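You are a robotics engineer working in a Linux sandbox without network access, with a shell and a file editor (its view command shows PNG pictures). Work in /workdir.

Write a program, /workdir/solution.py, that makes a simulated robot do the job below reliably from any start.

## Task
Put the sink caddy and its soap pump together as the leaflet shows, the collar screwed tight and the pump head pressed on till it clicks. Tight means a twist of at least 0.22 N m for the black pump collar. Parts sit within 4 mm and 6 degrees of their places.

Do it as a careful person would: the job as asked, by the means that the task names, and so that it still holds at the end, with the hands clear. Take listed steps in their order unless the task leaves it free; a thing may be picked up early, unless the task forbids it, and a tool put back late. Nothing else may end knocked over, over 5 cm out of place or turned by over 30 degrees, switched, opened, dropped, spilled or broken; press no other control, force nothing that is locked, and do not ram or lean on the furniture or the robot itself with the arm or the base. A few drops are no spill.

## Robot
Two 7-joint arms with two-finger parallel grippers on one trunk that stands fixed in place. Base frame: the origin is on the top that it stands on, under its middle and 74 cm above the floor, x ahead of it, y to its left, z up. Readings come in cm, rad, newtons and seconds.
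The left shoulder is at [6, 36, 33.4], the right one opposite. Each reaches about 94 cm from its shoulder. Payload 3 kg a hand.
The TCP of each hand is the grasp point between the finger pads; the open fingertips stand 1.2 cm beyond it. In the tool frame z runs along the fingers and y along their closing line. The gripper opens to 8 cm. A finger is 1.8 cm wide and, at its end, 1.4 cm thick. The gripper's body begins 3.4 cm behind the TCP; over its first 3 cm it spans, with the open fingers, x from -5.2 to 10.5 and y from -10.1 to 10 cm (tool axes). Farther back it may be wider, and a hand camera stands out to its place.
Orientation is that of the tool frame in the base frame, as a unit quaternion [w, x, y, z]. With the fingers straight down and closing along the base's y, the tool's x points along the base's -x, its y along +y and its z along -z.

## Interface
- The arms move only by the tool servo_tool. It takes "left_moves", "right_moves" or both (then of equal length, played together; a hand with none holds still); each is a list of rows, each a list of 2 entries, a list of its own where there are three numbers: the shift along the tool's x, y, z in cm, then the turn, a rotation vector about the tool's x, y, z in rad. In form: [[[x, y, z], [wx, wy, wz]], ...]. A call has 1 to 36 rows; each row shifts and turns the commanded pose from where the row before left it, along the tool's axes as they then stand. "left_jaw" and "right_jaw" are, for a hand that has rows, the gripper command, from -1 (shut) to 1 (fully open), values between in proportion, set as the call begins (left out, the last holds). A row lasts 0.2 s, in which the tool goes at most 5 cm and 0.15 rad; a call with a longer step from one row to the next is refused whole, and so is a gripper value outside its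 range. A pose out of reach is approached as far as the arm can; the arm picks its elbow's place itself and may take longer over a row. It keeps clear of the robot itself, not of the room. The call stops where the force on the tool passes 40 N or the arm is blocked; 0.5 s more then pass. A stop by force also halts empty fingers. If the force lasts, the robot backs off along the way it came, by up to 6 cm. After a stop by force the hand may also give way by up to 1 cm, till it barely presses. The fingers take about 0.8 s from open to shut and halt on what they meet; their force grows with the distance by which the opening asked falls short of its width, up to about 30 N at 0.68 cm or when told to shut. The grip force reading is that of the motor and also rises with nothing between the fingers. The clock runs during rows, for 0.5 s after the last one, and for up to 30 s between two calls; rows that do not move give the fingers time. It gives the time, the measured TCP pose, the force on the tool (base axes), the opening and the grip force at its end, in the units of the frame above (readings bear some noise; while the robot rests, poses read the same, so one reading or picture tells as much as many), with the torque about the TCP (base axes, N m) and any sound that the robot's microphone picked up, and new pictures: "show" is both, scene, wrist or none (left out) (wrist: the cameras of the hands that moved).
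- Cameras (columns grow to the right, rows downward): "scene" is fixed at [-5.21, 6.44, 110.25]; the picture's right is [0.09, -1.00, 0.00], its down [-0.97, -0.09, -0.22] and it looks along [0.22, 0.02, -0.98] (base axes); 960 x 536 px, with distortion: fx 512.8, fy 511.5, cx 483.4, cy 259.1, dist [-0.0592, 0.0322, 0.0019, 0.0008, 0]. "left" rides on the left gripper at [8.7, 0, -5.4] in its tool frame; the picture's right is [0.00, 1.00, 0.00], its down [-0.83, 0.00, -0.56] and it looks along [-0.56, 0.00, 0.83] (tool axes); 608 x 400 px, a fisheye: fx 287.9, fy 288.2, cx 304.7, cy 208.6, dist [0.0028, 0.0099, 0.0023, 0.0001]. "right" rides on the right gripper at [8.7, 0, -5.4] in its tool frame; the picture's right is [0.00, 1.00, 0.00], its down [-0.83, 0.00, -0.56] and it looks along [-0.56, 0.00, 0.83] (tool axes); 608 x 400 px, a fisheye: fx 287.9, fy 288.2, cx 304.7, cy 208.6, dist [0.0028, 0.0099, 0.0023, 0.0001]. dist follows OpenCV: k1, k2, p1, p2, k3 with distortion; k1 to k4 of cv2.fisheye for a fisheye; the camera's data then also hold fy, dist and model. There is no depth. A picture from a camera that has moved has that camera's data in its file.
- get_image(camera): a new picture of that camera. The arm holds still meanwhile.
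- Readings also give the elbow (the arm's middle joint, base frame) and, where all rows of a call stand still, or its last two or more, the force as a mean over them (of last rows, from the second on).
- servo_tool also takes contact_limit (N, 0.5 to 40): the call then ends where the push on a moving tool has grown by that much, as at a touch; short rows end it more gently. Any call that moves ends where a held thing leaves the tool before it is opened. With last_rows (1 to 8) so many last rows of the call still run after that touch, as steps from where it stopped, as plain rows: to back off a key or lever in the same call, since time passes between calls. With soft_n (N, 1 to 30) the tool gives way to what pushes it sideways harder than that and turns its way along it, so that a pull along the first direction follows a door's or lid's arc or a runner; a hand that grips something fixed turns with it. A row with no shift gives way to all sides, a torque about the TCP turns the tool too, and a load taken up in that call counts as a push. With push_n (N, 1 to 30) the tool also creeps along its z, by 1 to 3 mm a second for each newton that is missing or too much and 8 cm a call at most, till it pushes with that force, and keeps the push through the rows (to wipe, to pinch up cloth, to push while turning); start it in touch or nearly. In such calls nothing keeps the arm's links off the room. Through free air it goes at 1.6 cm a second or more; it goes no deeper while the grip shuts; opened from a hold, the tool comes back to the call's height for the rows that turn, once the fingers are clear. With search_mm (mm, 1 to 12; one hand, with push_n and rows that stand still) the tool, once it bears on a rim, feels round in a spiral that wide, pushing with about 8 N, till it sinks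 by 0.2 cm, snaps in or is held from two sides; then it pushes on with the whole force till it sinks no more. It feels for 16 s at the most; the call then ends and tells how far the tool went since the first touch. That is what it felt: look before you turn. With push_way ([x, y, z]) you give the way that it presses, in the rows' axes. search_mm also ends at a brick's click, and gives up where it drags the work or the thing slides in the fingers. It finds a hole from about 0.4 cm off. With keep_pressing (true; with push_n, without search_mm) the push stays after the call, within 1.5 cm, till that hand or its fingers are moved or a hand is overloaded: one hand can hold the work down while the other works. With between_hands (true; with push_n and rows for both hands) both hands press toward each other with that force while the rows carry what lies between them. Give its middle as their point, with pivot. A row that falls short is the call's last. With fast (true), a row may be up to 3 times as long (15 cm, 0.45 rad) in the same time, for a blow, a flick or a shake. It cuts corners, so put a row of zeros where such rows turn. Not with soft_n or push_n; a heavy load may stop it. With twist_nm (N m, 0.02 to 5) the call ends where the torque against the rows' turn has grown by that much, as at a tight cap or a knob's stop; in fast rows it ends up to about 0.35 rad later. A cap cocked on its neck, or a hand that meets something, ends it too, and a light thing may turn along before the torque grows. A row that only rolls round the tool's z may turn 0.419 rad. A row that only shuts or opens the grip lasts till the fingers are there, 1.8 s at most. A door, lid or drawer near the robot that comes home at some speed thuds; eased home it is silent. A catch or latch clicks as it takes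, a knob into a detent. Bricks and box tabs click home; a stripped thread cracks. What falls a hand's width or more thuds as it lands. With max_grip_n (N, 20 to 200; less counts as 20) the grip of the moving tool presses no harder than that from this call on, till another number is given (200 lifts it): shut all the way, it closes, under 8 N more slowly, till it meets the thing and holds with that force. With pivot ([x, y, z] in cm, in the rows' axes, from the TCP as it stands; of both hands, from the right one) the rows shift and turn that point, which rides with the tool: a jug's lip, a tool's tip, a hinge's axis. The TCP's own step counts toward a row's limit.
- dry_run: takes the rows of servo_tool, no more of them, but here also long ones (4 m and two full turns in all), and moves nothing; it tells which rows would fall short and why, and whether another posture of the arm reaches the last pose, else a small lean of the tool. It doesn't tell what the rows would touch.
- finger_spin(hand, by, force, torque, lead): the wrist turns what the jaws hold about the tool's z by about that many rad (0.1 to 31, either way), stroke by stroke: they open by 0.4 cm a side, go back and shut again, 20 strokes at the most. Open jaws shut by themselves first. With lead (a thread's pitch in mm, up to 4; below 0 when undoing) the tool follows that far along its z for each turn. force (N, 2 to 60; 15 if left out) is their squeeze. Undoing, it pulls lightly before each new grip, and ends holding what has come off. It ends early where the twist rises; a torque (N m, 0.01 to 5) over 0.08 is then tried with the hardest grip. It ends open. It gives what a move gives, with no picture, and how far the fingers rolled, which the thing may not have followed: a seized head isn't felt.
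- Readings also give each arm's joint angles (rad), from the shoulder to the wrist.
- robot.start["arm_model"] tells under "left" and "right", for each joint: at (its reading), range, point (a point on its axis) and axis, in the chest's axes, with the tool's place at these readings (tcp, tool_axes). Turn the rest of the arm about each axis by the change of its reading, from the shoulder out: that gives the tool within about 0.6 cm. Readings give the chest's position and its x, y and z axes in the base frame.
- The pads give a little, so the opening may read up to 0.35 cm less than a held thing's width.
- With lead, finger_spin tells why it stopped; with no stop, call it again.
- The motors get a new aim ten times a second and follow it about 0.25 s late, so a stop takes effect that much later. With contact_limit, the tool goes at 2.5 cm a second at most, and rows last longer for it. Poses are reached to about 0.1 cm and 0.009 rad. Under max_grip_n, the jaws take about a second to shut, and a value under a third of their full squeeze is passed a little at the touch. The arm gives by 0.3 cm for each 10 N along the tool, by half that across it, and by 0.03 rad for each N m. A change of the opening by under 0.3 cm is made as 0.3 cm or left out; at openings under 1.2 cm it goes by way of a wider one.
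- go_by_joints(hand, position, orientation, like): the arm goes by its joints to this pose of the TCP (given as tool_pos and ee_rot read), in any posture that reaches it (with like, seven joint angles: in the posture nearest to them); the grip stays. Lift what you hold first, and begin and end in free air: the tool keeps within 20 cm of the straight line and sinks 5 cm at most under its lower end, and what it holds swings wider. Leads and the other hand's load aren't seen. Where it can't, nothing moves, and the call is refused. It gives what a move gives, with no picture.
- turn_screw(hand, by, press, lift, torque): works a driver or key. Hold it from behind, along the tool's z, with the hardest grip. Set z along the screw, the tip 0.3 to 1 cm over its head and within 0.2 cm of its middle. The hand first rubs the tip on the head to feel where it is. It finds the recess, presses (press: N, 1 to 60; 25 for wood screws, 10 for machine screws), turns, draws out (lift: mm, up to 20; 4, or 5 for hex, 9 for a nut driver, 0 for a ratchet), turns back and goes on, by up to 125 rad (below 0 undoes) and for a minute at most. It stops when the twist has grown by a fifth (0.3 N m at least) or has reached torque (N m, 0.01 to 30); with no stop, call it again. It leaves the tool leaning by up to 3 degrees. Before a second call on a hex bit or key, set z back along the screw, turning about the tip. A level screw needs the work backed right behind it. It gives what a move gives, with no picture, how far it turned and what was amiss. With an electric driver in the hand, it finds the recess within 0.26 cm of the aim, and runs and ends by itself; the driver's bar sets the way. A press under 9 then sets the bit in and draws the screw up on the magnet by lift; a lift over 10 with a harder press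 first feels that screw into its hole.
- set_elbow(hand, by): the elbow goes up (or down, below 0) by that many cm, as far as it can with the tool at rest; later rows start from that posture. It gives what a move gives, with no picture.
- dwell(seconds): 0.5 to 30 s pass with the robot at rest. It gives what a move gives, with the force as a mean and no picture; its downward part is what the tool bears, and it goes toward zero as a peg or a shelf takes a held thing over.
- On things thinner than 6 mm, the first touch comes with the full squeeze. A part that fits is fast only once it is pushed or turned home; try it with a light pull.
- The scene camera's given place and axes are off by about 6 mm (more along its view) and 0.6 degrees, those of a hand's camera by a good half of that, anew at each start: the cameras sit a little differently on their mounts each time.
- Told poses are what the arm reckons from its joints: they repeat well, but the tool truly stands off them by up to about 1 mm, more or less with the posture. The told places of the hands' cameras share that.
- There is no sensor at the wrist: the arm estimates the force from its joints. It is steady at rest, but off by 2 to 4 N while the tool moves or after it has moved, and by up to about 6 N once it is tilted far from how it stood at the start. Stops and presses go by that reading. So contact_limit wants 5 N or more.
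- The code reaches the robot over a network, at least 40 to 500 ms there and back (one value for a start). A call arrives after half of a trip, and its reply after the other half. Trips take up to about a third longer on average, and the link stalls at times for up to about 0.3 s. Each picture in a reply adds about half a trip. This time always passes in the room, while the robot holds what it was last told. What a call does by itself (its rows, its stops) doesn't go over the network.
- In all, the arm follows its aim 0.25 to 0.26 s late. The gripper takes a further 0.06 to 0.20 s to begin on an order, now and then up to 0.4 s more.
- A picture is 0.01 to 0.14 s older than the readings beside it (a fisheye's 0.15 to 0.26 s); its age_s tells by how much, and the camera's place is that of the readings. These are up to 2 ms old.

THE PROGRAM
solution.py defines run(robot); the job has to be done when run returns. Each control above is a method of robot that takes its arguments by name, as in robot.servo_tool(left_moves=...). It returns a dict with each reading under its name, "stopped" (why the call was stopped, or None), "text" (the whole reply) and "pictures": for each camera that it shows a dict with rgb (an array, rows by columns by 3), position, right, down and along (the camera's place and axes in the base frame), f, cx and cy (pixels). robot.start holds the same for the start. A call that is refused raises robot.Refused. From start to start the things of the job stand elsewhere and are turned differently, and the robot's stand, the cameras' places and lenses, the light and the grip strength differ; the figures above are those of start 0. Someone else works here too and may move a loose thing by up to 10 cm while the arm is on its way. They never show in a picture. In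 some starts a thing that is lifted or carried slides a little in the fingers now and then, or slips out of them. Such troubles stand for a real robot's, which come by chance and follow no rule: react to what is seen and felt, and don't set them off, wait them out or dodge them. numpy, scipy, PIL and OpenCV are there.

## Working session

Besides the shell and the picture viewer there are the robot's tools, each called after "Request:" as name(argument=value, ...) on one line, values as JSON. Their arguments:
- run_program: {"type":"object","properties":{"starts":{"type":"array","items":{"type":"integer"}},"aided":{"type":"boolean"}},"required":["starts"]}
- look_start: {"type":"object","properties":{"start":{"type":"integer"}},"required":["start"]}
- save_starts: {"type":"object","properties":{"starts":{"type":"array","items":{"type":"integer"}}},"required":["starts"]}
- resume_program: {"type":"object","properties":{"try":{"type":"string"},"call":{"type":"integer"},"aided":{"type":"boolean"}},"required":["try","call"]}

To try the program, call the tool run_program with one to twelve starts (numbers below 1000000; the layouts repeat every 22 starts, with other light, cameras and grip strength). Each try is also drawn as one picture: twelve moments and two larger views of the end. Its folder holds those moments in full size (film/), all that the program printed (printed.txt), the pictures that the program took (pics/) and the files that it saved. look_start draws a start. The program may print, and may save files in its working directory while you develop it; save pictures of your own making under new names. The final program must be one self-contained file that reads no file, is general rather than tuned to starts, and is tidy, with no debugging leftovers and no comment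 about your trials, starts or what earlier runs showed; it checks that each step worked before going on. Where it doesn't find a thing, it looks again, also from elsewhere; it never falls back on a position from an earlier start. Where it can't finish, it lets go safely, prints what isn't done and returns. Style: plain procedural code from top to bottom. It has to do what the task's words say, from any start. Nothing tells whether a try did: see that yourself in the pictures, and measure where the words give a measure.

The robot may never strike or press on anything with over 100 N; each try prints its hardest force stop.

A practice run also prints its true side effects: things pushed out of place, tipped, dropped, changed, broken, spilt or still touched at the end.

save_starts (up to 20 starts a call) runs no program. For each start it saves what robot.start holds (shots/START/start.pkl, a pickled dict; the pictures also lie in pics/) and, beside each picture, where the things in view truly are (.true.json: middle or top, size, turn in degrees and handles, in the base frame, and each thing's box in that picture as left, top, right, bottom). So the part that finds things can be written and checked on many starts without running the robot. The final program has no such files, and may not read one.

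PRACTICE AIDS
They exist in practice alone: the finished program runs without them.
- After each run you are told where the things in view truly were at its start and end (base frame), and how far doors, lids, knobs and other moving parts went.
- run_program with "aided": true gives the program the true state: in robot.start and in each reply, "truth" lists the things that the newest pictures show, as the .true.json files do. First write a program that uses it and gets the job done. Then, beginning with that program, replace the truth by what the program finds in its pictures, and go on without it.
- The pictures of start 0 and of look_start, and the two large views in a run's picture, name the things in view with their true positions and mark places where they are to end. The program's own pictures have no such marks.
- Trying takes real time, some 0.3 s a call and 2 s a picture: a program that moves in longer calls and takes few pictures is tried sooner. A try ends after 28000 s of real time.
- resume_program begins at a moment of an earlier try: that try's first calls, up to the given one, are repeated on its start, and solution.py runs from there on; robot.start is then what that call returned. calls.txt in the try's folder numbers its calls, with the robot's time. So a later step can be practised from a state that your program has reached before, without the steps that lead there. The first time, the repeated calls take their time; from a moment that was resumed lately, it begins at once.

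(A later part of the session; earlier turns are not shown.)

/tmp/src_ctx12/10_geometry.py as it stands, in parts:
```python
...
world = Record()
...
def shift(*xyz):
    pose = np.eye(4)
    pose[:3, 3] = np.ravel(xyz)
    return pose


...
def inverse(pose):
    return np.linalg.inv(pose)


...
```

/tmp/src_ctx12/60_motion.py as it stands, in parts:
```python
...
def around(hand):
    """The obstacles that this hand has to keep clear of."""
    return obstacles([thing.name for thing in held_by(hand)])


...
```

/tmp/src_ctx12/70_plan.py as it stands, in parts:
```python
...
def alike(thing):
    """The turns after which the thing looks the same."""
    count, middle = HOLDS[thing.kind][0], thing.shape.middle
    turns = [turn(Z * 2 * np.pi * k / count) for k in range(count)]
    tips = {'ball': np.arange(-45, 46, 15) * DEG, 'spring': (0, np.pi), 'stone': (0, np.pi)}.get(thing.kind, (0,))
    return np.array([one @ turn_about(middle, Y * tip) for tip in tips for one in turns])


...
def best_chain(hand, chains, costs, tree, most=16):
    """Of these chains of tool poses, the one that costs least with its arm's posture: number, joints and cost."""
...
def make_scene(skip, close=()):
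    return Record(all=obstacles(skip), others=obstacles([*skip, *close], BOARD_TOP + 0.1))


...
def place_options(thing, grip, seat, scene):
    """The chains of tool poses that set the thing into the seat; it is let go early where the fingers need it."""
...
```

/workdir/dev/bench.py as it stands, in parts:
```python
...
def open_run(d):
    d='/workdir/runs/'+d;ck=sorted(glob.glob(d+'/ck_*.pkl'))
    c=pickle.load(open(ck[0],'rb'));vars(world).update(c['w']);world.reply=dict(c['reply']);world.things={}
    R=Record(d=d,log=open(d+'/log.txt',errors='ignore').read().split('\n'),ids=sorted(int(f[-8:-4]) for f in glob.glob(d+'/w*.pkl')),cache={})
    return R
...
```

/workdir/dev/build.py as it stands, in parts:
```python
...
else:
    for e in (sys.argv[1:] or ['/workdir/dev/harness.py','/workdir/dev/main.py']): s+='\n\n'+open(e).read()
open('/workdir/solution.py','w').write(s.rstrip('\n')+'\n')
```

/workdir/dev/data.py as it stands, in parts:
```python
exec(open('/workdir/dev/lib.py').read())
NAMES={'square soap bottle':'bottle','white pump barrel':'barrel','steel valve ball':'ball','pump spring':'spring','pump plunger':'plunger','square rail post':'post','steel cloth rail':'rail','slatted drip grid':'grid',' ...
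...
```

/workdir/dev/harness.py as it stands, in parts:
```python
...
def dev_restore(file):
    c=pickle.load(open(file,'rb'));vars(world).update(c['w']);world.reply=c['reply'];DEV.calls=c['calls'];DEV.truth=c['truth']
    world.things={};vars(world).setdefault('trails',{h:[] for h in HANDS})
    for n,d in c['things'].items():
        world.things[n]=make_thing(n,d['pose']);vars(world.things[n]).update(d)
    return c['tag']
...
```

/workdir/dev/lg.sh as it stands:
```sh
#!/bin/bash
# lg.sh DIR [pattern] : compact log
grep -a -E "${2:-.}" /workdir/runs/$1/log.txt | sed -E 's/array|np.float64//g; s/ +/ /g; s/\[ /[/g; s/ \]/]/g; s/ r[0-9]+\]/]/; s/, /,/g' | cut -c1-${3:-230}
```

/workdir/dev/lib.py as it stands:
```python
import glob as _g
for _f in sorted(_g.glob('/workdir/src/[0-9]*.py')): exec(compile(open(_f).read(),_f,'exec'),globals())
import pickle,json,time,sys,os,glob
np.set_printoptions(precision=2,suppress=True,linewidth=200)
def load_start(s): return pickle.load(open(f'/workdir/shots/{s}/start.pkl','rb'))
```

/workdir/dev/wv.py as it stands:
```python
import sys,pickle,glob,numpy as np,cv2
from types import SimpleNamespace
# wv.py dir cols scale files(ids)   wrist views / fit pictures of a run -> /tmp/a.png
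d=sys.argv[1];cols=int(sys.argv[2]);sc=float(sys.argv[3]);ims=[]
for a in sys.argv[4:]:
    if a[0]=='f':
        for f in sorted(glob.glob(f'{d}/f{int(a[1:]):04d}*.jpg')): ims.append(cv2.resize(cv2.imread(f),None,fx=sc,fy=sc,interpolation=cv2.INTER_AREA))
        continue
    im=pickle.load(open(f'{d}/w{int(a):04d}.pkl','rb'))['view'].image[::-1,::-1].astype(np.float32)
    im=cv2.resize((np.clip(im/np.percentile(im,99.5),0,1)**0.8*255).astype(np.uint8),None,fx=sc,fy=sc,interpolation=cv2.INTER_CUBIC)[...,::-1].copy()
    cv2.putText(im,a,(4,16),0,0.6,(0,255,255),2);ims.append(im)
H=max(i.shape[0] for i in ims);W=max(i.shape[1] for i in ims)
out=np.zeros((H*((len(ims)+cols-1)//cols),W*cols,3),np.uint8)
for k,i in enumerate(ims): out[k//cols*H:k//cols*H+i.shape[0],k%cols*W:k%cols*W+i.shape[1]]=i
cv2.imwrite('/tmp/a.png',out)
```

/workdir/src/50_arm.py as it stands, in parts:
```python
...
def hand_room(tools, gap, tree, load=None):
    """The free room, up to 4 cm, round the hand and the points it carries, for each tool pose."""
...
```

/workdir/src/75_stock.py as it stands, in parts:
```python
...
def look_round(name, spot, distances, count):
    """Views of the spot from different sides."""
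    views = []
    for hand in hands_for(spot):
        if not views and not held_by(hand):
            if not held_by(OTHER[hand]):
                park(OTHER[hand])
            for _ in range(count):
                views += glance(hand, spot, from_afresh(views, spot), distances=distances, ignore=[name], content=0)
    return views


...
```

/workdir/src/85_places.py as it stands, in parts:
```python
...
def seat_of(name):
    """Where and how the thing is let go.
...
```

```bash
cd /workdir; dev/lg.sh 027_start152 . 260 | awk '/MARK rail/{f=1} f' | head -70
```

```text
[314 t743] === MARK rail
[314 t743] plan rail ('right',(6.3),([-0.5 ,0. ,19.45]),([1.,0.,0.]),([0.83,0.13,-0.05,2.79,2.62,-0.42,1.13]))
[316 t751] MOVED cup [31.2,-23.8,2.9] [37.4,-21.6,2.9] 0
[318 t756] confirm rail [34.12 -29.89 2.67] s0.70 lean[-56.76 -7.84] 0.66 0.65 [0. 0.7 0.54] TRUE rail=[34.2,-29.8,2.7] y-81.0 t90
[320 t759] confirm rail [34.15 -29.81 2.68] s0.74 lean[-56.68 -8.4] 0.72 0.65 [0. 0.74 0.65] TRUE rail=[34.2,-29.8,2.7] y-81.0 t90
[322 t764] gripped rail 1.69 1.75 [-0.6 -1.1 -1.1]
[324 t766] in hand rail 0.68 ((0.52),([-0.18,0.03,1.37]),-8) ((0.6),([-0.11,0.12,-0.08]),1)
[324 t766] TROUBLE rail the rail cannot be set in as it is held 
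[326 t769] aside rail [4.94 10.82 0.58] [1. -0. 0.02]
[327 t769] in hand rail 0.52 ((0.52),([-0.18,0.02,1.38]),-8) ((0.44),([-0.21,0.03,1.52]),-9)
[327 t769] REFUSED go_by_joints it found no way there; nothing moved right [0.7 0.18 0.05 2.82 2.49 -0.36 1.24] [1.26 -0.49 -0.37 2.68 1.83 0.07 0.88]
[327 t769] REFUSED go_by_joints it found no way there; nothing moved right [0.7 0.18 0.05 2.82 2.49 -0.36 1.24] [0.98 -0.16 -0.16 2.75 2.16 -0.14 1.06]
[333 t784] in hand rail 0.5 ((0.5),([-0.05,0.06,0.27]),-2) ((0.39),([-0.01,0.06,0.54]),-3) ((0.44),([-0.02,0.06,0.4]),-3)
[333 t784] base [33.92 10.86 1.17] -0.07 0.68 0.7 900.16 base=[34.0,10.8,1.2] y-90.0 t0
[340 t799] watch left 4.86 [20.61 1.76 21.2] [1.16 -0.03 -0.01 2.4 0.05 1.29 -3.07]
[343 t807] watch left 5.95 [28.7 12.14 18.05] [0.85 -0.28 0.03 2.79 -0.21 0.85 -0.54]
[346 t814] watch left 8.42 [14.12 -3.8 17.71] [0.96 0.01 0.25 2.48 0.49 1.03 0.61]
[349 t820] try rail [15.03 10.79 0.7] 0.48 [14.91 10.63 0.69] 3
[349 t820] search rail 0.48 [14.91 10.63 0.69] 89.01 TRUE rail=[14.9,10.8,0.7] y90.0 t89
[349 t820] watch left 6.09 [25.44 0.68 29.13] [1.08 -0.39 -0.01 2.59 -0. 0.94 -2.86]
[351 t830] watch left 7.81 [29.38 34.69 21.74] [-0. -0.26 -0.06 2.68 0.13 1.49 0.14]
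[353 t838] try rail [26.01 10.63 0.7] 0.05 [19.39 11.16 2.14] 2
[353 t838] search rail 0.42 [14.92 10.74 0.68] 88.63 TRUE rail=[14.9,10.8,0.7] y90.0 t89
[353 t838] try rail [17.03 10.79 0.7] 0.48 [14.91 10.62 0.68] 3
[353 t838] search rail 0.48 [14.91 10.62 0.68] 89.0 TRUE rail=[14.9,10.8,0.7] y90.0 t89
[353 t838] watch left 6.09 [25.43 0.68 29.13] [1.08 -0.39 -0.01 2.59 -0. 0.94 -2.86]
[355 t856] watch left 7.82 [29.37 34.69 21.74] [-0. -0.26 -0.06 2.68 0.13 1.49 0.14]
[357 t863] try rail [26. 10.62 0.7] 0.05 [19.26 11.12 2.1] 2
[357 t863] search rail 0.43 [14.95 10.72 0.69] 88.64 TRUE rail=[14.9,10.8,0.7] y90.0 t89
[357 t863] plan rail ('right',(3.0),([0.85,0. ,19.45]),([-1.,0.,-0.]),([0.94,0.31,0.22,2.45,-0.19,0.33,-1.81]))
[362 t880] confirm rail [14.9 10.72 0.7] s0.64 lean[57.26 0.4] 0.64 0.43 [0. 0.64 0.54] TRUE rail=[14.9,10.8,0.7] y90.0 t89
[364 t883] confirm rail [15. 10.74 0.7] s0.65 lean[57.23 0.25] 0.64 0.43 [0. 0.65 0.55] TRUE rail=[14.9,10.8,0.7] y90.0 t89
[366 t887] gripped rail 1.66 1.75 [-0.1 -1.9 -1.3]
[368 t889] in hand rail 0.68 ((0.68),([0.02,-0.17,-0.23]),-2) ((0.59),([-0.03,-0.17,-0.26]),-2)
[372 t896] in hand rail 0.59 ((0.59),([0.02,0.04,-0.24]),-2) ((0.52),([0.02,-0.13,-0.23]),-2) ((0.46),([0.04,0.11,0.08]),0)
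[372 t896] base [33.89 10.86 1.17] 0.02 0.72 0.74 111.85 base=[34.0,10.8,1.2] y-90.0 t0
[374 t900] watch left 6.96 [22.29 -6.86 25.55] [1.18 -0.26 0.04 2.68 -0.83 0.44 -1.73]
[377 t907] watch left 7.56 [21.97 -7.64 21.69] [0.16 -0.34 1.13 2.73 -0.33 0.2 1.11]
[380 t915] in hand rail 0.64 ((0.63),([-0.07,-0.14,0.04]),-1) ((0.55),([-0.07,-0.13,0.04]),-1) ((0.41),([-0.06,0.35,-0.51]),-4)
[380 t915] both rail [37.82 -12.47 11.87] s0.66 lean[-0.25 -57.29] post 2 [37.85 -0.67 6.94] s0.72 lean[-0.2 -0.12] TRUE rail=[37.8,-12.5,11.9] y0.0 t90 post 2=[37.8,-0.7,6.9] y89.0 t0
[380 t915] miss rail [-0.04 0.53 0.38]
[383 t918] in hand rail 0.65 ((0.64),([-0.06,-0.11,0.03]),-1) ((0.43),([-0.08,0.31,-0.43]),-4)
[383 t918] both rail [37.76 -11.94 12.05] s0.65 lean[0.33 -57.29] post 2 [37.87 -0.65 6.94] s0.71 lean[-0.36 -0.16] TRUE rail=[37.7,-11.9,12.1] y1.0 t90 post 2=[37.8,-0.7,6.9] y89.0 t0
[383 t918] miss rail [0.13 0.01 0.06]
[385 t924] slid rail None short 0.06 [-2.4 -1.1 -3.6] [-0.08 -0.06 -0.07]
[386 t924] through post 2 [37.87 -0.65 6.94] s0.15 lean[-0.36 -0.16] [0.53 0.26 0.62 0.41 0.07 1.04 0.21 1.6] TRUE post 2=[37.8,-0.5,6.9] y90.0 t2
[387 t931] watch left 3.31 [38.77 15.22 21.21] [0.37 -0.24 0.12 2.67 0.38 0.83 0.99]
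[391 t939] watch left 6.21 [28.84 15.57 18.3] [-0.13 -0.84 1.3 2.87 0.43 0.87 1.66]
[394 t944] in hand rail 0.69 ((0.67),([-0.04,0.05,0.02]),-1) ((0.29),([0.2 ,-0.01,0.54]),4)
[394 t944] both rail [37.53 3.33 12.05] s0.69 lean[0.95 -57.29] post 1 [37.88 15.39 6.94] s0.73 lean[-0.17 -0.16] TRUE rail=[37.6,3.4,12.0] y1.0 t90 post 1=[37.8,15.4,6.9] y-90.0 t0
[394 t944] miss rail [0.5 0.77 -0.01]
[397 t948] in hand rail 0.69 ((0.67),([-0.04,0.04,-0.01]),-1) ((0.3),([0.22,-0.04,0.57]),4)
[397 t948] both rail [37.7 3.96 12.1] s0.69 lean[-0.06 -57.29] post 1 [37.92 15.39 6.94] s0.70 lean[-0.28 -0.29] TRUE rail=[37.7,4.0,12.0] y0.0 t90 post 1=[37.8,15.4,6.9] y-90.0 t0
[397 t948] miss rail [0.17 0.14 -0.08]
[400 t950] in hand rail 0.66 ((0.64),([-0.02,0.07,-0.09]),-1) ((0.32),([0.07,0.08,0.65]),4) ((0.2),([0.48,-0.08,1.]),8)
[400 t950] both rail [37.86 4.01 12.15] s0.67 lean[0. -57.29] post 1 [37.95 15.4 6.94] s0.69 lean[-0.39 -0.38] TRUE rail=[37.9,4.1,12.0] y1.0 t91 post 1=[37.8,15.4,6.9] y-90.0 t0
[400 t950] miss rail [0.05 0.08 -0.22]
[403 t954] in hand rail 0.57 ((0.53),([0.04,-0.01,-0.01]),0) ((0.44),([-0.01,-0. ,-0.]),-1) ((0.3),([0.23,0.09,0.46]),3) ((0.45),([-0.04,-0.07,-0.49]),-4)
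[403 t954] both rail [37.92 4.09 11.82] s0.55 lean[-0.17 -57.3] post 1 [37.97 15.37 6.93] s0.69 lean[-0.46 -0.35] TRUE rail=[38.0,4.1,12.2] y3.0 t93 post 1=[37.8,15.4,6.9] y-90.0 t0
[403 t954] miss rail [-0.02 0.01 0.27]
[406 t961] slid rail stopped in row 13 (right hand): the force on the tool changed by as much as was asked; the commanded pose now lies on the row's line,as far along as the tool got short 0.55 [2. -5.3 0.2] [-0.19 -0.55 -0.08]
[407 t961] through post 1 [37.97 15.37 6.93] s0.10 lean[-0.46 -0.35] [0.21 0.12 0.33 0.54 0.81 0.96 0.18 1.61] TRUE post 1=[37.8,15.8,6.9] y-90.0 t5
[409 t964] base [33.86 10.74 1.17] -0.07 0.57 0.69 1105.7 base=[34.0,10.8,1.2] y-90.0 t0
[410 t966] watch left 3.35 [38.87 15.09 21.21] [0.52 -0.24 -0.03 2.67 0.33 0.82 1.03]
[413 t972] watch left 6.27 [28.93 15.44 18.3] [-0.15 -0.87 1.32 2.86 0.47 0.89 1.63]
[417 t979] in hand rail 0.42 ((0.41),([0.01,0.08,-0.]),0) ((0.3),([0.1 ,0.11,0.56]),3)
[417 t979] both rail [37.81 3.38 11.96] s0.41 lean[-0.13 -57.29] post 1 [37.91 15.3 6.93] s0.73 lean[-0.38 -0.41] TRUE rail=[37.9,3.5,12.1] y1.0 t91 post 1=[37.8,15.3,6.9] y-90.0 t0
[417 t979] miss rail [0.04 0.58 0.17]
[420 t982] in hand rail 0.52 ((0.43),([0.01,0.05,0.03]),0) ((0.33),([0.12,0.09,0.56]),3) ((0.43),([0.27,-0. ,-0.31]),-1)
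[420 t982] both rail [37.87 3.68 12.27] s0.54 lean[-0.62 -57.29] post 1 [37.94 15.31 6.93] s0.72 lean[-0.41 -0.47] TRUE rail=[37.8,4.0,12.1] y1.0 t91 post 1=[37.8,15.3,6.9] y-90.0 t0
```

```bash
cd /workdir; dev/lg.sh 027_start146 . 200 | awk '/MARK head/{f=1} f' | grep -v watch | head -40
```

```text
[206 t501] === MARK head
[206 t501] plan head ('right',(2.7),([-0. ,0. ,1.8]),([0.,0.,-1.]),([0.76,0.79,0.53,1.66,-0.51,0.83,1.1]))
[211 t511] confirm head [28.05 26.81 1.99] s0.73 lean[-0.58 -0.34] 0.67 0.5 [0. 0.72 0.63] TRUE head=[28.0,26.8,2.0] y-67.0 t0
[213 t515] confirm head [28.02 26.79 2.05] s0.75 lean[-0.66 -0.17] 0.67 0.5 [0. 0.75 0.65] TRUE head=[28.0,26.8,2.0] y-67.0 t0
[215 t520] gripped head 2.49 2.6 [1.4 0.1 -0.6]
[217 t522] in hand head 0.79 ((0.79),([0.03,0.02,-0.07]),1) ((0.59),([-0.13,0.02,0.04]),1)
[218 t522] STOP go_by_joints stopped (right hand): the held thing left the tool; the commanded pose is now the measured [42.77 35.95 38.85] [31.88 20.86 20.75] [0.59 0.39 0.59 1.94 -0.25 0.87 1.09]
[218 t524] TROUBLE head the right arm was stopped (stopped (right hand): the held thing left the tool; the commanded pose is now the measured one) 
[231 t555] try head [42. 18.98 2.5] 0.51 [43.41 19.29 1.96] 3
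[231 t555] search head 0.51 [43.41 19.29 1.96] 179.99 TRUE head=[43.4,19.7,2.0] y-81.0 t180
[237 t576] search head 0.46 [43.41 19.46 1.97] 179.97 TRUE head=[43.4,19.7,2.0] y-81.0 t180
[237 t576] plan head None
[243 t630] pushed head left 0 [0.5 -0.87 0.] 8.5 [-0.15 -0.09 -0.98] None [0.9 0.2 0.2] [-0.02 -0.02 0.03]
[252 t651] try head [44.91 12.53 1.7] 0.55 [46.59 13.45 0.94] 3
[252 t651] search head 0.55 [46.59 13.45 0.94] 90.54 TRUE head=[46.6,13.4,0.9] y-144.0 t91
[257 t668] search head 0.54 [46.64 13.44 0.94] 91.11 TRUE head=[46.6,13.4,0.9] y-144.0 t91
[257 t668] plan head None
[262 t713] pushed head left 0 [0.17 -0.98 0.] 4.5 [-0.37 0.26 -0.89] None [2.4 0.2 -1.8] [-0.06 0.03 0.04]
[272 t733] try head [46.83 9.5 1.7] 0.5 [47.48 10.44 0.93] 3
[272 t733] search head 0.5 [47.48 10.44 0.93] 90.26 TRUE head=[47.5,10.3,0.9] y-133.0 t91
[278 t749] search head 0.6 [47.48 10.37 0.94] 91.19 TRUE head=[47.5,10.3,0.9] y-133.0 t91
[278 t749] plan head None
[281 t791] pushed head left 8 [-0.17 -0.98 0.] 4.5 [-0.17 0.03 -0.98] None [2. -0.2 0.5] [-0.03 -0. 0.]
[289 t814] try head [45.79 5.43 1.7] 0.51 [46.73 6.51 0.94] 3
[289 t814] search head 0.51 [46.73 6.51 0.94] 90.14 TRUE head=[46.8,6.4,0.9] y-135.0 t91
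[295 t831] search head 0.58 [46.73 6.46 0.92] 91.17 TRUE head=[46.8,6.4,0.9] y-135.0 t91
[295 t831] plan head None
[299 t876] pushed head left 0 [0.17 -0.98 0.] 4.5 [-0.34 -0.06 -0.94] None [2.5 -0.3 0.3] [-0.01 0.06 -0.08]
[308 t900] try head [46.43 2.02 1.7] 0.5 [47.45 2.33 0.93] 3
[308 t900] search head 0.5 [47.45 2.33 0.93] 90.38 TRUE head=[47.5,2.2,0.9] y-164.0 t91
[313 t917] search head 0.51 [47.45 2.28 0.93] 90.22 TRUE head=[47.5,2.2,0.9] y-164.0 t91
[313 t917] plan head None
[317 t962] pushed head left 0 [-0.17 -0.98 0.] 4.5 [-0.17 0.03 -0.98] None [1.4 -0.1 -1.2] [-0.01 0.02 0.01]
[327 t987] try head [45.26 -1.66 1.7] 0.42 [46.59 -1.89 0.94] 3
[327 t987] try head [41.26 -10.66 1.7] 0.17 [40.62 -6.89 0.93] 3
[327 t987] try head [52.26 -11.16 1.7] 0.16 [54.24 -12.1 1.22] 3
[327 t987] try head [41.26 12.34 1.7] 0.19 [40.49 12.13 0.93] 3
[327 t987] search head 0.42 [46.59 -1.89 0.94] 90.11 TRUE head=[46.6,-1.8,0.9] y176.0 t91
[332 t1032] search head 0.58 [46.63 -1.81 0.91] 90.61 TRUE head=[46.6,-1.8,0.9] y176.0 t91
[332 t1032] plan head None
```

```bash
cd /workdir; dev/lg.sh 027_start152 . 230 | awk '/^\[420 t982\] both/{f=1} f' | head -62 | cut -c1-215
```

```text
[420 t982] both rail [37.87 3.68 12.27] s0.54 lean[-0.62 -57.29] post 1 [37.94 15.31 6.93] s0.72 lean[-0.41 -0.47] TRUE rail=[37.8,4.0,12.1] y1.0 t91 post 1=[37.8,15.3,6.9] y-90.0 t0
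[420 t982] miss rail [-0.08 0.28 -0.3]
[423 t986] in hand rail 0.58 ((0.41),([0.03,-0.04,0.14]),1) ((0.49),([0.1 ,0.06,-0.42]),-3) ((0.46),([-0.13,0.04,-0.35]),-3) ((0.31),([0.09,0.07,0.58]),3)
[423 t986] both rail [37.83 4.16 12.35] s0.60 lean[-0.62 -57.24] post 1 [37.96 15.31 6.93] s0.73 lean[-0.45 -0.51] TRUE rail=[37.9,4.3,12.2] y2.0 t93 post 1=[37.8,15.3,6.9] y-90.0 t0
[423 t986] miss rail [-0.03 -0.19 -0.72]
[424 t990] glide missed right stopped in row 3 (right hand): the force on the tool changed by as much as was asked; the commanded pose now lies on the row's line,as far along as the tool got [0.04 -0.03 0.59] [-0. -
[424 t990] TROUBLE rail the right hand did not arrive (stopped in row 3 (right hand): the force on the tool changed by as much as was asked; the commanded pose now lies on the row's line,as far along as the tool got
[427 t992] in hand rail 0.54 ((0.54),([0.02,0.03,-0.41]),-3) ((0.48),([0.06,-0. ,-0.62]),-4) ((0.45),([0.12,0.02,-1.23]),-8)
[429 t997] MOVED head [30.6,20.6,16.5] [30.8,20.1,16.5] 3
[430 t999] MOVED base [34.0,10.8,1.2] [34.5,10.6,1.2] 0
[431 t1000] in hand rail 0.5 ((0.5),([-0.01,0.17,-0.25]),-2) ((0.44),([-0.02,0.17,-0.66]),-4) ((0.38),([0.17,0.09,0.76]),5)
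[431 t1000] base [34.56 10.61 1.17] 0.64 0.12 0.45 125.74 base=[34.5,10.6,1.2] y-88.0 t0
[433 t1004] watch left 4.63 [26.54 -4.51 21.16] [1.17 -0.01 0.17 2.49 -1. 0.99 -0.83]
[435 t1009] watch left 5.4 [24.48 -5.72 19.49] [0.17 -0.1 1.04 2.54 -0.29 0.65 1.71]
[438 t1015] in hand rail 0.59 ((0.3),([0.01,0.05,-0.07]),0) ((0.27),([-0.03,0.07,-0.41]),-3) ((0.47),([-0.2 ,0.04,-0.89]),-7) ((0.41),([-0.02,0.18,-0.89]),-6)
[438 t1015] both rail [39.08 -12.66 12.5] s0.59 lean[-3.02 -57.08] post 2 [38.66 -0.86 6.94] s0.06 lean[-0.36 -0.16] TRUE rail=[39.0,-12.7,12.5] y6.0 t94 post 2=[37.7,-16.4,7.3] y92.0 t13
[438 t1015] miss rail [-0.98 0.56 -1.12]
[441 t1019] in hand rail 0.55 ((0.28),([0.02,0.03,-0.1]),-1) ((0.43),([-0.15,0.14,-0.95]),-7) ((0.25),([-0.09,0.17,-1.66]),-12) ((0.31),([-0.09,0.08,-1.21]),-9)
[441 t1019] both rail [38.55 -12.15 12.38] s0.54 lean[0.93 -57.28] post 2 [38.65 -0.86 6.94] s0.07 lean[-0.35 -0.15] TRUE rail=[38.7,-12.2,12.3] y3.0 t91 post 2=[37.7,-16.1,7.3] y92.0 t12
[441 t1019] miss rail [0.24 0.02 -0.47]
[444 t1022] in hand rail 0.5 ((0.29),([-0.01,-0. ,-0.03]),0) ((0.36),([-0.1 ,0.04,-0.93]),-7) ((0.37),([-0.1 ,0.09,-1.55]),-11) ((0.19),([0.06,0.1 ,-2.25]),-16)
[444 t1022] both rail [39.1 -12.14 12.23] s0.50 lean[-1.16 -57.14] post 2 [38.65 -0.86 6.94] s0.07 lean[-0.34 -0.13] TRUE rail=[39.2,-12.2,12.2] y6.0 t94 post 2=[37.5,-15.8,7.1] y90.0 t20
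[444 t1022] miss rail [-0.69 0.03 -0.86]
[447 t1026] in hand rail 0.45 ((0.25),([0.01,-0.01,-0.01]),0) ((0.32),([-0.06,0.15,-1.64]),-12) ((0.16),([0.83,-0.05,-2.49]),-12) ((0.19),([0.16,0.09,-2.32]),-16)
[447 t1026] both rail [38.36 -12.1 11.47] s0.45 lean[-0.81 -57.11] post 2 [38.64 -0.87 6.94] s0.07 lean[-0.33 -0.1] TRUE rail=[38.6,-12.2,11.4] y6.0 t95 post 2=[35.9,-15.8,6.7] y91.0 t30
[447 t1026] miss rail [0.11 -0.01 -0.2]
[450 t1033] slid rail None short 0.08 [-0.4 -1.8 -2.] [-0.02 -0.08 0.09]
[451 t1033] through post 2 [38.64 -0.87 6.94] s0.10 lean[-0.33 -0.1] [0.11 -0.03 0.07 0.42 0.06 1.03 0.08 1.46] TRUE post 2=[36.0,-13.8,6.6] y91.0 t32
[452 t1040] watch left 3.32 [39.53 15.01 21.21] [0.2 -0.23 0.29 2.64 0.42 0.85 0.96]
[457 t1056] watch left 5.65 [29.59 15.37 18.3] [-0.14 -0.77 1.27 2.86 0.33 0.84 1.72]
[462 t1065] in hand rail 0.66 ((0.32),([-0.04,0.02,0.07]),0) ((0.15),([-0.09,0.19,-1.6]),-11) ((0.57),([-0.21,-0.1 ,-0.34]),-3) ((0.28),([0.58,0.1 ,-0.64]),-1)
[462 t1065] both rail [38.34 3.11 10.93] s0.60 lean[1.82 -56.75] post 1 [38.43 15.29 6.93] s0.71 lean[-0.57 -0.52] TRUE rail=[38.2,3.1,10.9] y-10.0 t83 post 1=[38.2,15.2,6.9] y-88.0 t0
[462 t1065] miss rail [0.38 0.88 2.49]
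[465 t1068] in hand rail 0.43 ((0.23),([0.01,0.08,-0.04]),0) ((0.31),([-0.1 ,-0.21,-0.45]),-4) ((0.19),([0.84,-0.04,0.67]),8) ((0.19),([1. ,-0.01,1.14]),12)
[465 t1068] both rail [38.54 3.76 12.29] s0.42 lean[0.99 -57.29] post 1 [38.43 15.28 6.93] s0.69 lean[-0.72 -0.55] TRUE rail=[37.5,3.6,10.4] y-10.0 t79 post 1=[38.2,15.2,6.9] y-88.0 t0
[465 t1068] miss rail [0.02 0.13 -0.27]
[468 t1071] in hand rail 0.44 ((0.25),([0.04,0.03,0.01]),0) ((0.32),([-0.03,-0.15,-0.53]),-4) ((0.21),([0.52,0.13,0.82]),7)
[468 t1071] both rail [38.58 3.88 12.23] s0.42 lean[1.23 -57.28] post 1 [38.43 15.27 6.92] s0.68 lean[-0.79 -0.58] TRUE rail=[37.5,3.7,10.3] y-10.0 t79 post 1=[38.2,15.2,6.9] y-88.0 t0
[468 t1071] miss rail [0.01 0.01 -0.25]
[469 t1075] glide missed right None [-0. -0.11 0.43] [-0. 0.01 0.01] [0.46 0.3 0.19 2.23 0.22 1.09 -1.12] right joints allow a turn about the tool's z of: [3.316,-2.618]
[470 t1076] glide missed right stopped in row 2 (right hand): the force on the tool changed by as much as was asked; the commanded pose now lies on the row's line,as far along as the tool got [0. -0.1 0.47] [0. 0. 0
[470 t1076] TROUBLE rail the right hand did not arrive (stopped in row 2 (right hand): the force on the tool changed by as much as was asked; the commanded pose now lies on the row's line,as far along as the tool go
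[473 t1078] in hand rail 0.4 ((0.4),([-0.03,0.04,-0.36]),-2) ((0.31),([-0.07,-0.1 ,-0.53]),-4) ((0.39),([0.32,0. ,0.68]),6) ((0.39),([0.29,-0. ,0.51]),5)
[480 t1090] in hand rail 0.53 ((0.15),([-0. ,-0. ,-0.03]),0) ((0.07),([-0.03,0. ,-0.36]),-2) ((0.35),([0.29,0.07,-0.99]),-2) ((0.41),([0.03,0.1 ,-1.45]),-6)
[480 t1090] base [34.62 10.62 1.17] 0.75 0.39 0.41 115.05 base=[34.5,10.6,1.2] y-88.0 t0
[481 t1090] MOVED cup [37.4,-21.6,2.9] [37.1,-19.7,2.9] 0
[481 t1093] glide missed right stopped in row 1 (right hand): the force on the tool changed by as much as was asked; the commanded pose now lies on the row's line,as far along as the tool got [-0.16 0.05 0.27] [0. 0
[481 t1093] TROUBLE rail the right hand did not arrive (stopped in row 1 (right hand): the force on the tool changed by as much as was asked; the commanded pose now lies on the row's line,as far along as the tool go
[484 t1095] in hand rail 0.45 ((0.18),([-0.1 ,0.01,-0.32]),-1) ((0.31),([0.11,0.09,-2.05]),-9) ((0.3),([0.3 ,0.05,-0.85]),0) ((0.32),([0.16,0.08,-1.7]),-7)
[486 t1098] in hand rail 0.5 ((0.13),([-0.03,-0.05,-0.12]),0) ((0.38),([0.17,-0.03,-1.44]),-5) ((0.32),([0.3 ,0.08,-2.94]),-15) ((0.3),([0.04,0.01,-1.91]),-9)
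[486 t1098] base [34.59 10.67 1.17] 0.69 0.46 0.48 59.5 base=[34.5,10.6,1.2] y-88.0 t0
[488 t1100] MOVED cup [37.1,-19.7,2.9] [36.9,-18.8,2.9] 0
[488 t1101] no glance: the left camera finds no place to look from
[488 t1101] no glance: the left camera finds no place to look from
[488 t1101] watch left 8.61 [22.51 -1.85 15.42] [-0.11 -0.4 1.45 2.77 -0.35 0.32 1.68]
[491 t1109] in hand rail 0.5 ((0.14),([0.02,-0.06,0.26]),2) ((0.24),([0.19,-0.02,-1.39]),-5) ((0.31),([0.74,0.13,-3.55]),-17) ((0.23),([0.06,0. ,-0.6]),0)
[491 t1109] both rail [38.77 -13.06 14.37] s0.48 lean[1.52 -55.94] post 2 [38.68 -0.89 6.94] s0.16 lean[-0.32 0.06] TRUE rail=[38.9,-12.8,14.2] y9.0 t104 post 2=[38.3,-18.1,7.8] y87.0 t11
[491 t1109] miss rail [0.17 1.15 -4.46]
[492 t1109] MOVED cup [36.9,-18.7,2.9] [36.9,-18.0,2.9] 0
[492 t1112] glide missed right stopped in row 3 (right hand): the force on the tool changed by as much as was asked; the commanded pose now lies on the row's line,as far along as the tool got [-0.27 0.13 0.28] [-0.0
[492 t1112] TROUBLE rail the right hand did not arrive (stopped in row 3 (right hand): the force on the tool changed by as much as was asked; the commanded pose now lies on the row's line,as far along as the tool go
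[495 t1114] in hand rail 0.41 ((0.1),([0. ,-0.06,-0.04]),0) ((0.17),([0.68,0.12,-3.41]),-16) ((0.19),([0.13,0.03,-2.74]),-14) ((0.25),([0.27,0.02,-2.73]),-13)
```

```bash
cd /workdir; python dev/wv.py runs/027_start152 2 0.8 f394 f403 f417 f420; python dev/wv.py runs/027_start152 2 1 324 333; cp /tmp/a.png /tmp/b.png; python dev/wv.py runs/027_start152 1 0.8 f394 f403 f417
```

```text
(no output)
```

View /tmp/a.png

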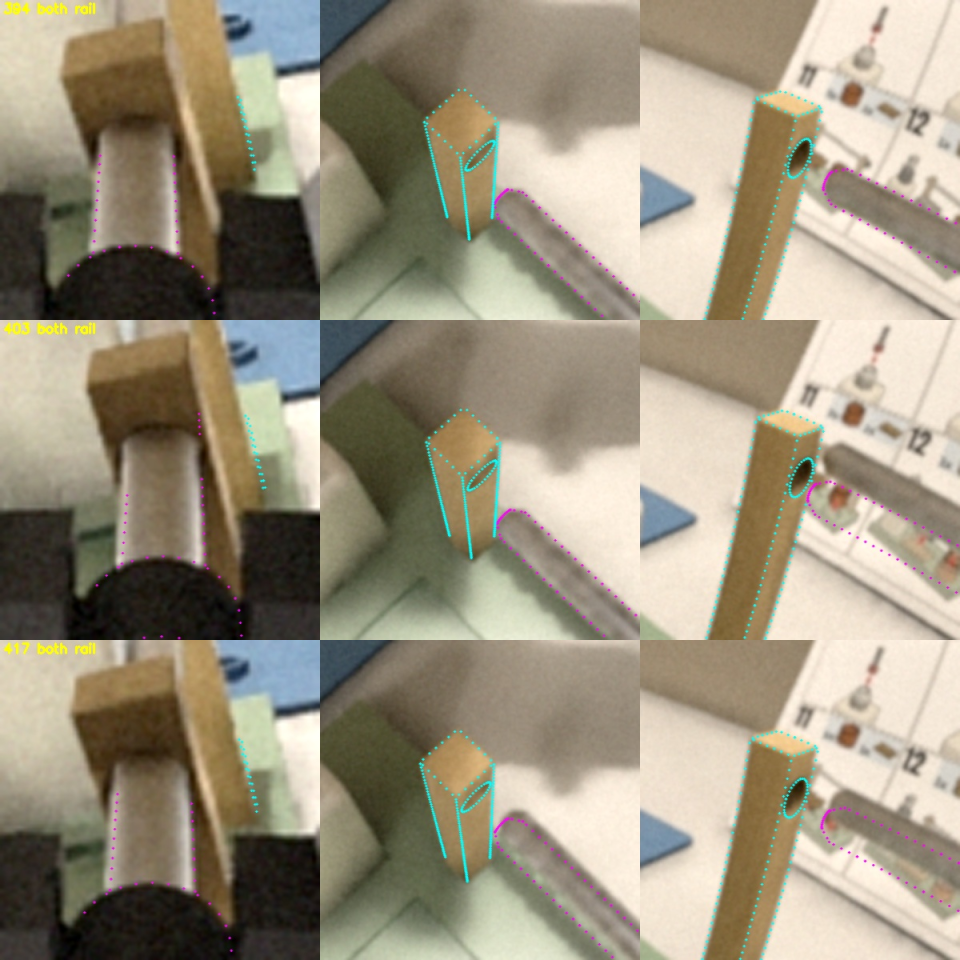

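View /tmp/b.png

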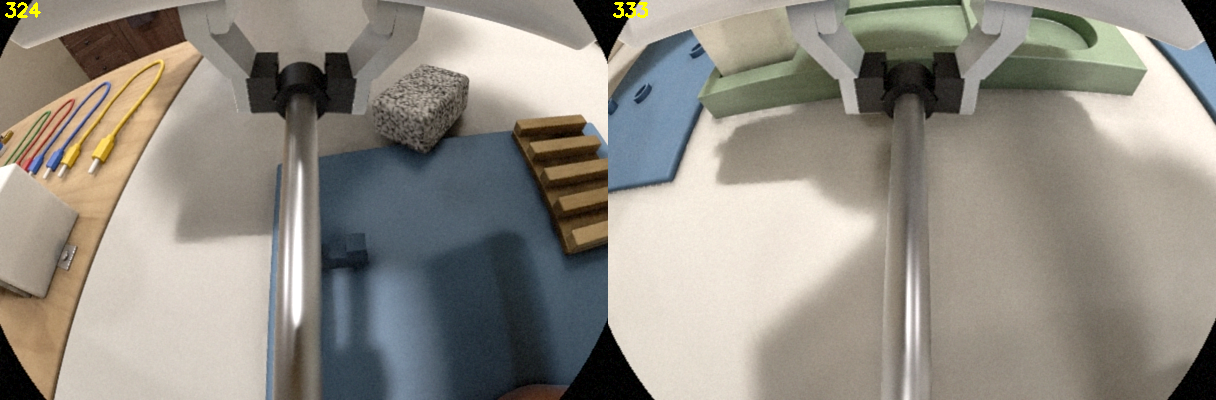

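```bash
cd /workdir; sed -n '1,125p' src/40_see.py
```

```text
# ---------------------------------------------------------------- finding things

SURE = 0.45
BOARDS = ('pump board', 'caddy board')
FURNITURE = ('base', *BOARDS, 'leaflet')
LEVELS = {**{name: [(0, 0, D['Px'], D['Py'], BOARD_TOP)] for name in BOARDS},
          'base': [(0, 0, D['Bx'], D['By'], BASE_TOP), (D['bx'], D['by'], D['bh'], D['bh'], 0.63),
                   (D['gx'], D['gy'], D['ghx'], D['ghy'], D['gz']), (D['cx'], D['cy'], 2.6, 2.6, 1.1)]}
# For each kind: the colour that gives it away, the height at which that shows, and the ways in which it can rest
# (how it is tipped, how it is rolled before that, and how many times it looks the same in a turn on the table).
LOOKS = {
    'base': ('green', 2.4, []), 'pump board': ('blue', 0.8, []), 'caddy board': ('blue', 0.8, []),
    'bottle': ('pale', 5, [(0, 0, 4), (90, 0, 1)]),
    'barrel': ('pale', 1.2, [(88, 0, 1)]),
    'ball': ('glint', 1.0, [(0, 0, 0)]),
    'spring': ('gold', 1.0, [(0, 0, 0), (90, 0, 2)]),
    'plunger': ('red', 0.6, [(0, 0, 0), (94, 0, 1)]),
    'collar': ('black', 1.8, [(0, 0, 0), (180, 0, 0), (90, 0, 1)]),
    'head': ('steel', 1.7, [(0, 0, 1), (180, 0, 1), *[(90, roll, 1) for roll in (103, -103, 0, 50, -50)]]),
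    'post': ('wood', 1.0, [(90, 0, 2)]),
    'rail': ('steel', 0.7, [(89, 0, 1)]),
    'cup': ('orange', 2.5, [(0, 0, 0), (180, 0, 0), (90, 0, 1)]),
    'grid': ('wood', 1.2, [(0, 0, 2), (180, 0, 2)]),
    'brush': ('wood', 3.5, [(0, 0, 0), (93, 0, 1)]),
    'stone': ('stone', 2.0, [(0, 0, 2), (90, 0, 2)])}


def ways_to_rest(thing):
    return [(turn(Y * tip * DEG) @ turn(Z * roll * DEG), count) for tip, roll, count in LOOKS[thing.kind][2]]


def ground(points):
    """The height of the table, a board or the base under each point."""
    height = np.zeros(len(points))
    for name, levels in LEVELS.items():
        if name in world.things:
            local = moved(inverse(world.things[name].pose), points)[:, :2]
            for x, y, half_x, half_y, z in levels:
                height[(np.abs(local - [x, y]) < [half_x, half_y]).all(axis=1)] = z
    return height


def on_table(points):
    """Which points are over the free part of the table."""
    x, y = (points - world.origin)[:, :2].T
    feet = [([-1, 0], 9.5)] + [(world.arms[hand].point[0, :2] - [2, 0], 10.5) for hand in HANDS]
    free = np.all([np.linalg.norm(points[:, :2] - middle, axis=1) > radius for middle, radius in feet], axis=0)
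    return free & (np.abs(y) < 58) & (x < 36) & (points[:, 0] > -3)


def square(reach, step):
    """Level offsets on a square grid."""
    line = np.linspace(-reach, reach, 2 * int(round(reach / step)) + 1)
    return np.stack(np.meshgrid(line, line, 0.0, indexing='ij'), axis=-1).reshape(-1, 3)


def settle(thing, pose):
    """The pose in which the thing comes to rest when it is set down like this."""
    for reach in (0.36, 0.08, 0.015, 0.003):
        points = moved(pose, thing.shape.cloud)
        foot = np.append(moved(pose, thing.shape.weight)[:2], points[:, 2].min())
        points = points[points[:, 2] < foot[2] + 1.5]
        slopes = square(reach, reach / 4)
        lifts = (ground(points) - points[:, 2] - slopes @ (points - foot).T).max(axis=1)
        best = (lifts + 0.02 * np.linalg.norm(slopes, axis=1)).argmin()
        pose = shift(Z * lifts[best]) @ turn_about(foot, np.cross(slopes[best], Z)) @ pose
    return pose


def rests_near(thing, pose, reach):
    """The different rests that the thing finds when it is set down like this, give or take reach."""
    found, near = [], np.array([[0, 0, 0], X, -X, Y, -Y])
    spot = moved(pose, thing.shape.weight)
    for offset in near * reach if np.ptp(ground(spot + near * (reach + thing.shape.radius))) else near[:1]:
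        rest = shift(-offset) @ settle(thing, shift(offset) @ pose)
        if all(abs(rest[2, 3] - other[2, 3]) > 0.3 or angle_between(rest[:3, 2], other[:3, 2]) > 0.1 for other in found):
            found.append(rest)
    return found


def rest_poses(thing, spot):
    """For each way in which the thing may rest, its poses at about this spot."""
    step = np.clip(50 / thing.shape.radius, 3, 22)
    if thing.kind in FURNITURE:
        return [[shift(spot * [1, 1, 0]) @ turn(Z * yaw * DEG) @ shift(-thing.shape.middle * [1, 1, 0]) for yaw in np.arange(-7, 8) * step]]
    ways = []
    for lying, count in ways_to_rest(thing):
        ways.append([])
        for yaw in np.linspace(0, 360 / count, pieces(360 / count, step), endpoint=False) if count else [0]:
            pose = shift(spot) @ turn(Z * yaw * DEG) @ lying @ shift(-thing.shape.weight)
            ways[-1] += rests_near(thing, pose, 0.5 + thing.shape.radius / 4)
    return ways


def known_pixels(view, but):
    """The pixels that show things already found; of the boards and the base, only their edges."""
    mask = np.zeros(view.image.shape[:2], np.uint8)
    for thing in world.things.values():
        pose = parent_pose(thing, view) @ thing.pose
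        if thing.name in LEVELS:
            for spot in project(view, moved(pose, thing.shape.edges[:, 0])).astype(int).tolist():
                cv2.circle(mask, spot, 3, 1, -1)
        elif thing.name != but:
            spots = project(view, moved(pose, thing.rough.cloud))
            spots = spots[in_picture(view, spots, -30)].astype(np.int32)
            if len(spots):
                cv2.fillConvexPoly(mask, cv2.convexHull(spots), 1)
    return cv2.dilate(mask, np.ones((3, 3), np.uint8))


def hints(thing, views, centre, reach):
    """Places, the likeliest first, where the views show the thing's colour with edges that nothing known accounts for."""
    colour, height, _ = LOOKS[thing.kind]
    spots = square(reach, 0.5) + centre * [1, 1, 0]
    side, width = int(np.sqrt(len(spots))), 1.5 if colour == 'red' else min(thing.shape.radius * 0.8, 9)
    spots[:, 2] = ground(spots) + height
    total = weight = 0
    for view in views:
        evidence = blur(view.colours[colour], 1.5)
        if colour in ('pale', 'steel', 'wood', 'gold'):
            evidence *= blur(np.linalg.norm(stroke_map(view), axis=2), 2)
        where = project(view, spots)
        eye = camera_pose(view)[:3, 3]
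        seen = in_picture(view, where) & (sample(known_pixels(view, thing.name), where) == 0)
        seen &= on_table(spots + (spots - eye) * (spots[:, 2] / np.maximum(eye[2] - spots[:, 2], 1))[:, None])
```

```bash
cd /workdir; cat > /tmp/m/aw.py <<'EOF'
exec(open('/workdir/dev/lib.py').read())
exec(open('/workdir/dev/harness.py').read())
import re
for d in sorted(glob.glob('/workdir/runs/02[567]_start*')):
    L=open(d+'/log.txt').read().split('\n')
    for i,l in enumerate(L):
        m=re.match(r'\[(\d+) .*TROUBLE (.*) the .* cannot be set in',l)
        if not m: continue
        call,name=int(m[1]),m[2]
        ck=[c for c in sorted(glob.glob(d+'/ck*')) if int(c[-8:-4])<=call][-1]
        dev_restore(ck)
        nxt=[w for w in sorted(glob.glob(d+'/w*.pkl')) if int(w[-8:-4])>call][0]
        w=pickle.load(open(nxt,'rb'))
        for n,s in w['things'].items(): vars(world.things[n]).update(s)
        t=world.things[name]
        if not t.hand: print(d[-12:],call,name,'not held');continue
        seat=seat_of(name);scene=make_scene([name],seat.on)
        print(d[-12:],call,name,t.hand,[re.sub(r'array|np.float64','',x)[:170] for x in L[max(0,i-8):i] if ' plan ' in x or 'in hand' in x][-2:])
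        for label,pose in (('taken',t.taken),('fit',t.pose)):
            g=Record(pose=inverse(pose),width=t.width)
            chains,costs=place_options(t,g,seat,scene)
            b=best_chain(t.hand,chains,costs,around(t.hand))
            tools=shift(-seat.way*seat.early)@seat.pose@alike(t)@g.pose
            print('   ',label,'free',np.isfinite(costs).sum(),'cost %.1f'%b.cost,'room open %.2f shut %.2f'%(hand_room(tools,min(8,t.width+1),scene.all).max(),hand_room(tools,t.width,scene.all).max()),g.pose[:3,3],g.pose[:3,2],'w %.2f'%t.width)
EOF
OPENBLAS_NUM_THREADS=1 python /tmp/m/aw.py
```

```text
026_start132 525 stone left ["[513 t1100 r2591] plan stone ('left', (6.6), ([-0.  , -0.13,  2.08]), ([ 0.  ,  0.26, -0.97]), ([ 0.15,  0.66,  1.04,  2.39, -0.65,  0.52, -1.18]))", '[525 t1119 r2615] in hand stone 0.67 ((0.33), ([-0.05, -0.01,  0.02]), 2) ((0.42), ([-0.07, -0.01, -0.04]), 7) ((0.51), ([-0.25,  0.07,  0.5 ]), 13)']
    taken free 1 cost 5.0 room open 0.23 shut 0.23 [-0.   -0.13  2.15] [ 0.    0.26 -0.97] w 3.86
    fit free 0 cost inf room open -0.77 shut -0.77 [ 0.07 -0.77  2.42] [-0.    0.47 -0.88] w 3.86
026_start136 160 spring left ["[151 t380 r1082] plan spring ('left', (4.2), ([-0.13,  0.  ,  2.53]), ([ 0.26,  0.  , -0.97]), ([-0.17,  0.2 ,  0.1 ,  2.47, -0.06,  0.73, -3.17]))", '[160 t403 r1113] in hand spring 0.71 ((0.71), ([-0.05,  0.01, -0.07]), -1) ((0.38), ([ 0.71, -0.  , -0.7 ]), 15)']
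    taken free 24 cost 4.5 room open 0.95 shut 0.89 [-0.15  0.    2.56] [ 0.26  0.   -0.97] w 1.45
    fit free 8 cost inf room open 0.90 shut 0.82 [-0.14 -0.01  2.48] [ 0.24 -0.   -0.97] w 1.45
026_start138 124 spring not held
026_start139 121 spring not held
026_start143 164 spring left ['[162 t333 r1086] in hand spring 0.66 ((0.66), ([ 0.02,  0.05, -0.04]), 0)', '[164 t336 r1093] in hand spring 0.64 ((0.64), ([-0.06,  0.04, -0.05]), -2) ((0.13), ([-0.96, -0.05, -1.88]), 28)']
    taken free 24 cost 4.2 room open 0.89 shut 0.81 [-0.16  0.    2.48] [ 0.26  0.   -0.97] w 1.47
    fit free 24 cost inf room open 0.85 shut 0.78 [-0.17 -0.03  2.43] [ 0.23 -0.   -0.97] w 1.47
026_start143 233 plunger left ['[231 t478 r1388] in hand plunger 0.79 ((0.79), ([-0.03,  0.03, -0.03]), 0) ((0.47), ([-0.04,  0.04, -0.29]), 8)', '[233 t481 r1398] in hand plunger 0.73 ((0.73), ([-0.02,  0.04, -0.04]), 0) ((0.45), ([-0.41,  0.03,  0.04]), 9)']
    taken free 24 cost 4.7 room open 2.24 shut 2.24 [0.09 0.   4.22] [-0.26  0.   -0.97] w 0.94
    fit free 24 cost inf room open 2.21 shut 2.20 [ 0.06 -0.03  4.18] [-0.26 -0.01 -0.97] w 0.94
027_start148 218 plunger left ["[209 t430 r925] plan plunger ('left', (6.0), ([-0.85,  0.04,  3.02]), ([ 0.99, -0.04,  0.09]), ([ 0.07,  0.16, -0.27,  2.67,  0.06,  0.35,  1.19]))", '[218 t443 r943] in hand plunger 0.77 ((0.77), ([-0.04,  0.04, -0.1 ]), 0) ((0.5), ([ 0.1 ,  0.03, -0.49]), -9)']
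    taken free 1 cost 6.0 room open 0.29 shut 0.29 [-0.84  0.04  2.99] [ 0.99 -0.04  0.1 ] w 0.89
    fit free 0 cost inf room open 0.23 shut 0.23 [-0.73 -0.    2.96] [ 0.99 -0.05  0.09] w 0.89
027_start148 535 stone left ['[532 t1166 r2224] in hand stone 0.83 ((0.83), ([-0.07,  0.05, -0.1 ]), 0) ((0.37), ([-0.28,  0.  ,  1.12]), 17) ((0.47), ([-0.21,  0.01,  0.53]), 9)', '[535 t1171 r2235] in hand stone 0.7 ((0.7), ([ 0.  ,  0.02, -0.02]), 3) ((0.46), ([0.01, 0.02, 0.34]), 10)']
    taken free 1 cost 4.5 room open 0.22 shut 0.22 [-0.   -0.13  2.1 ] [ 0.    0.26 -0.97] w 3.88
    fit free 0 cost inf room open -0.05 shut -0.05 [ 0.02 -0.17  2.07] [-0.    0.31 -0.95] w 3.88
027_start152 324 rail right ["[314 t743 r1503] plan rail ('right', (6.3), ([-0.5 ,  0.  , 19.45]), ([1., 0., 0.]), ([ 0.83,  0.13, -0.05,  2.79,  2.62, -0.42,  1.13]))", '[324 t766 r1531] in hand rail 0.68 ((0.52), ([-0.18,  0.03,  1.37]), -8) ((0.6), ([-0.11,  0.12, -0.08]), 1)']
    taken free 7 cost 3.9 room open 0.71 shut 0.24 [-0.51  0.   19.44] [1. 0. 0.] w 1.81
    fit free 1 cost inf room open 0.66 shut 0.16 [-0.56 -0.07 19.33] [ 1.   -0.    0.01] w 1.81
```

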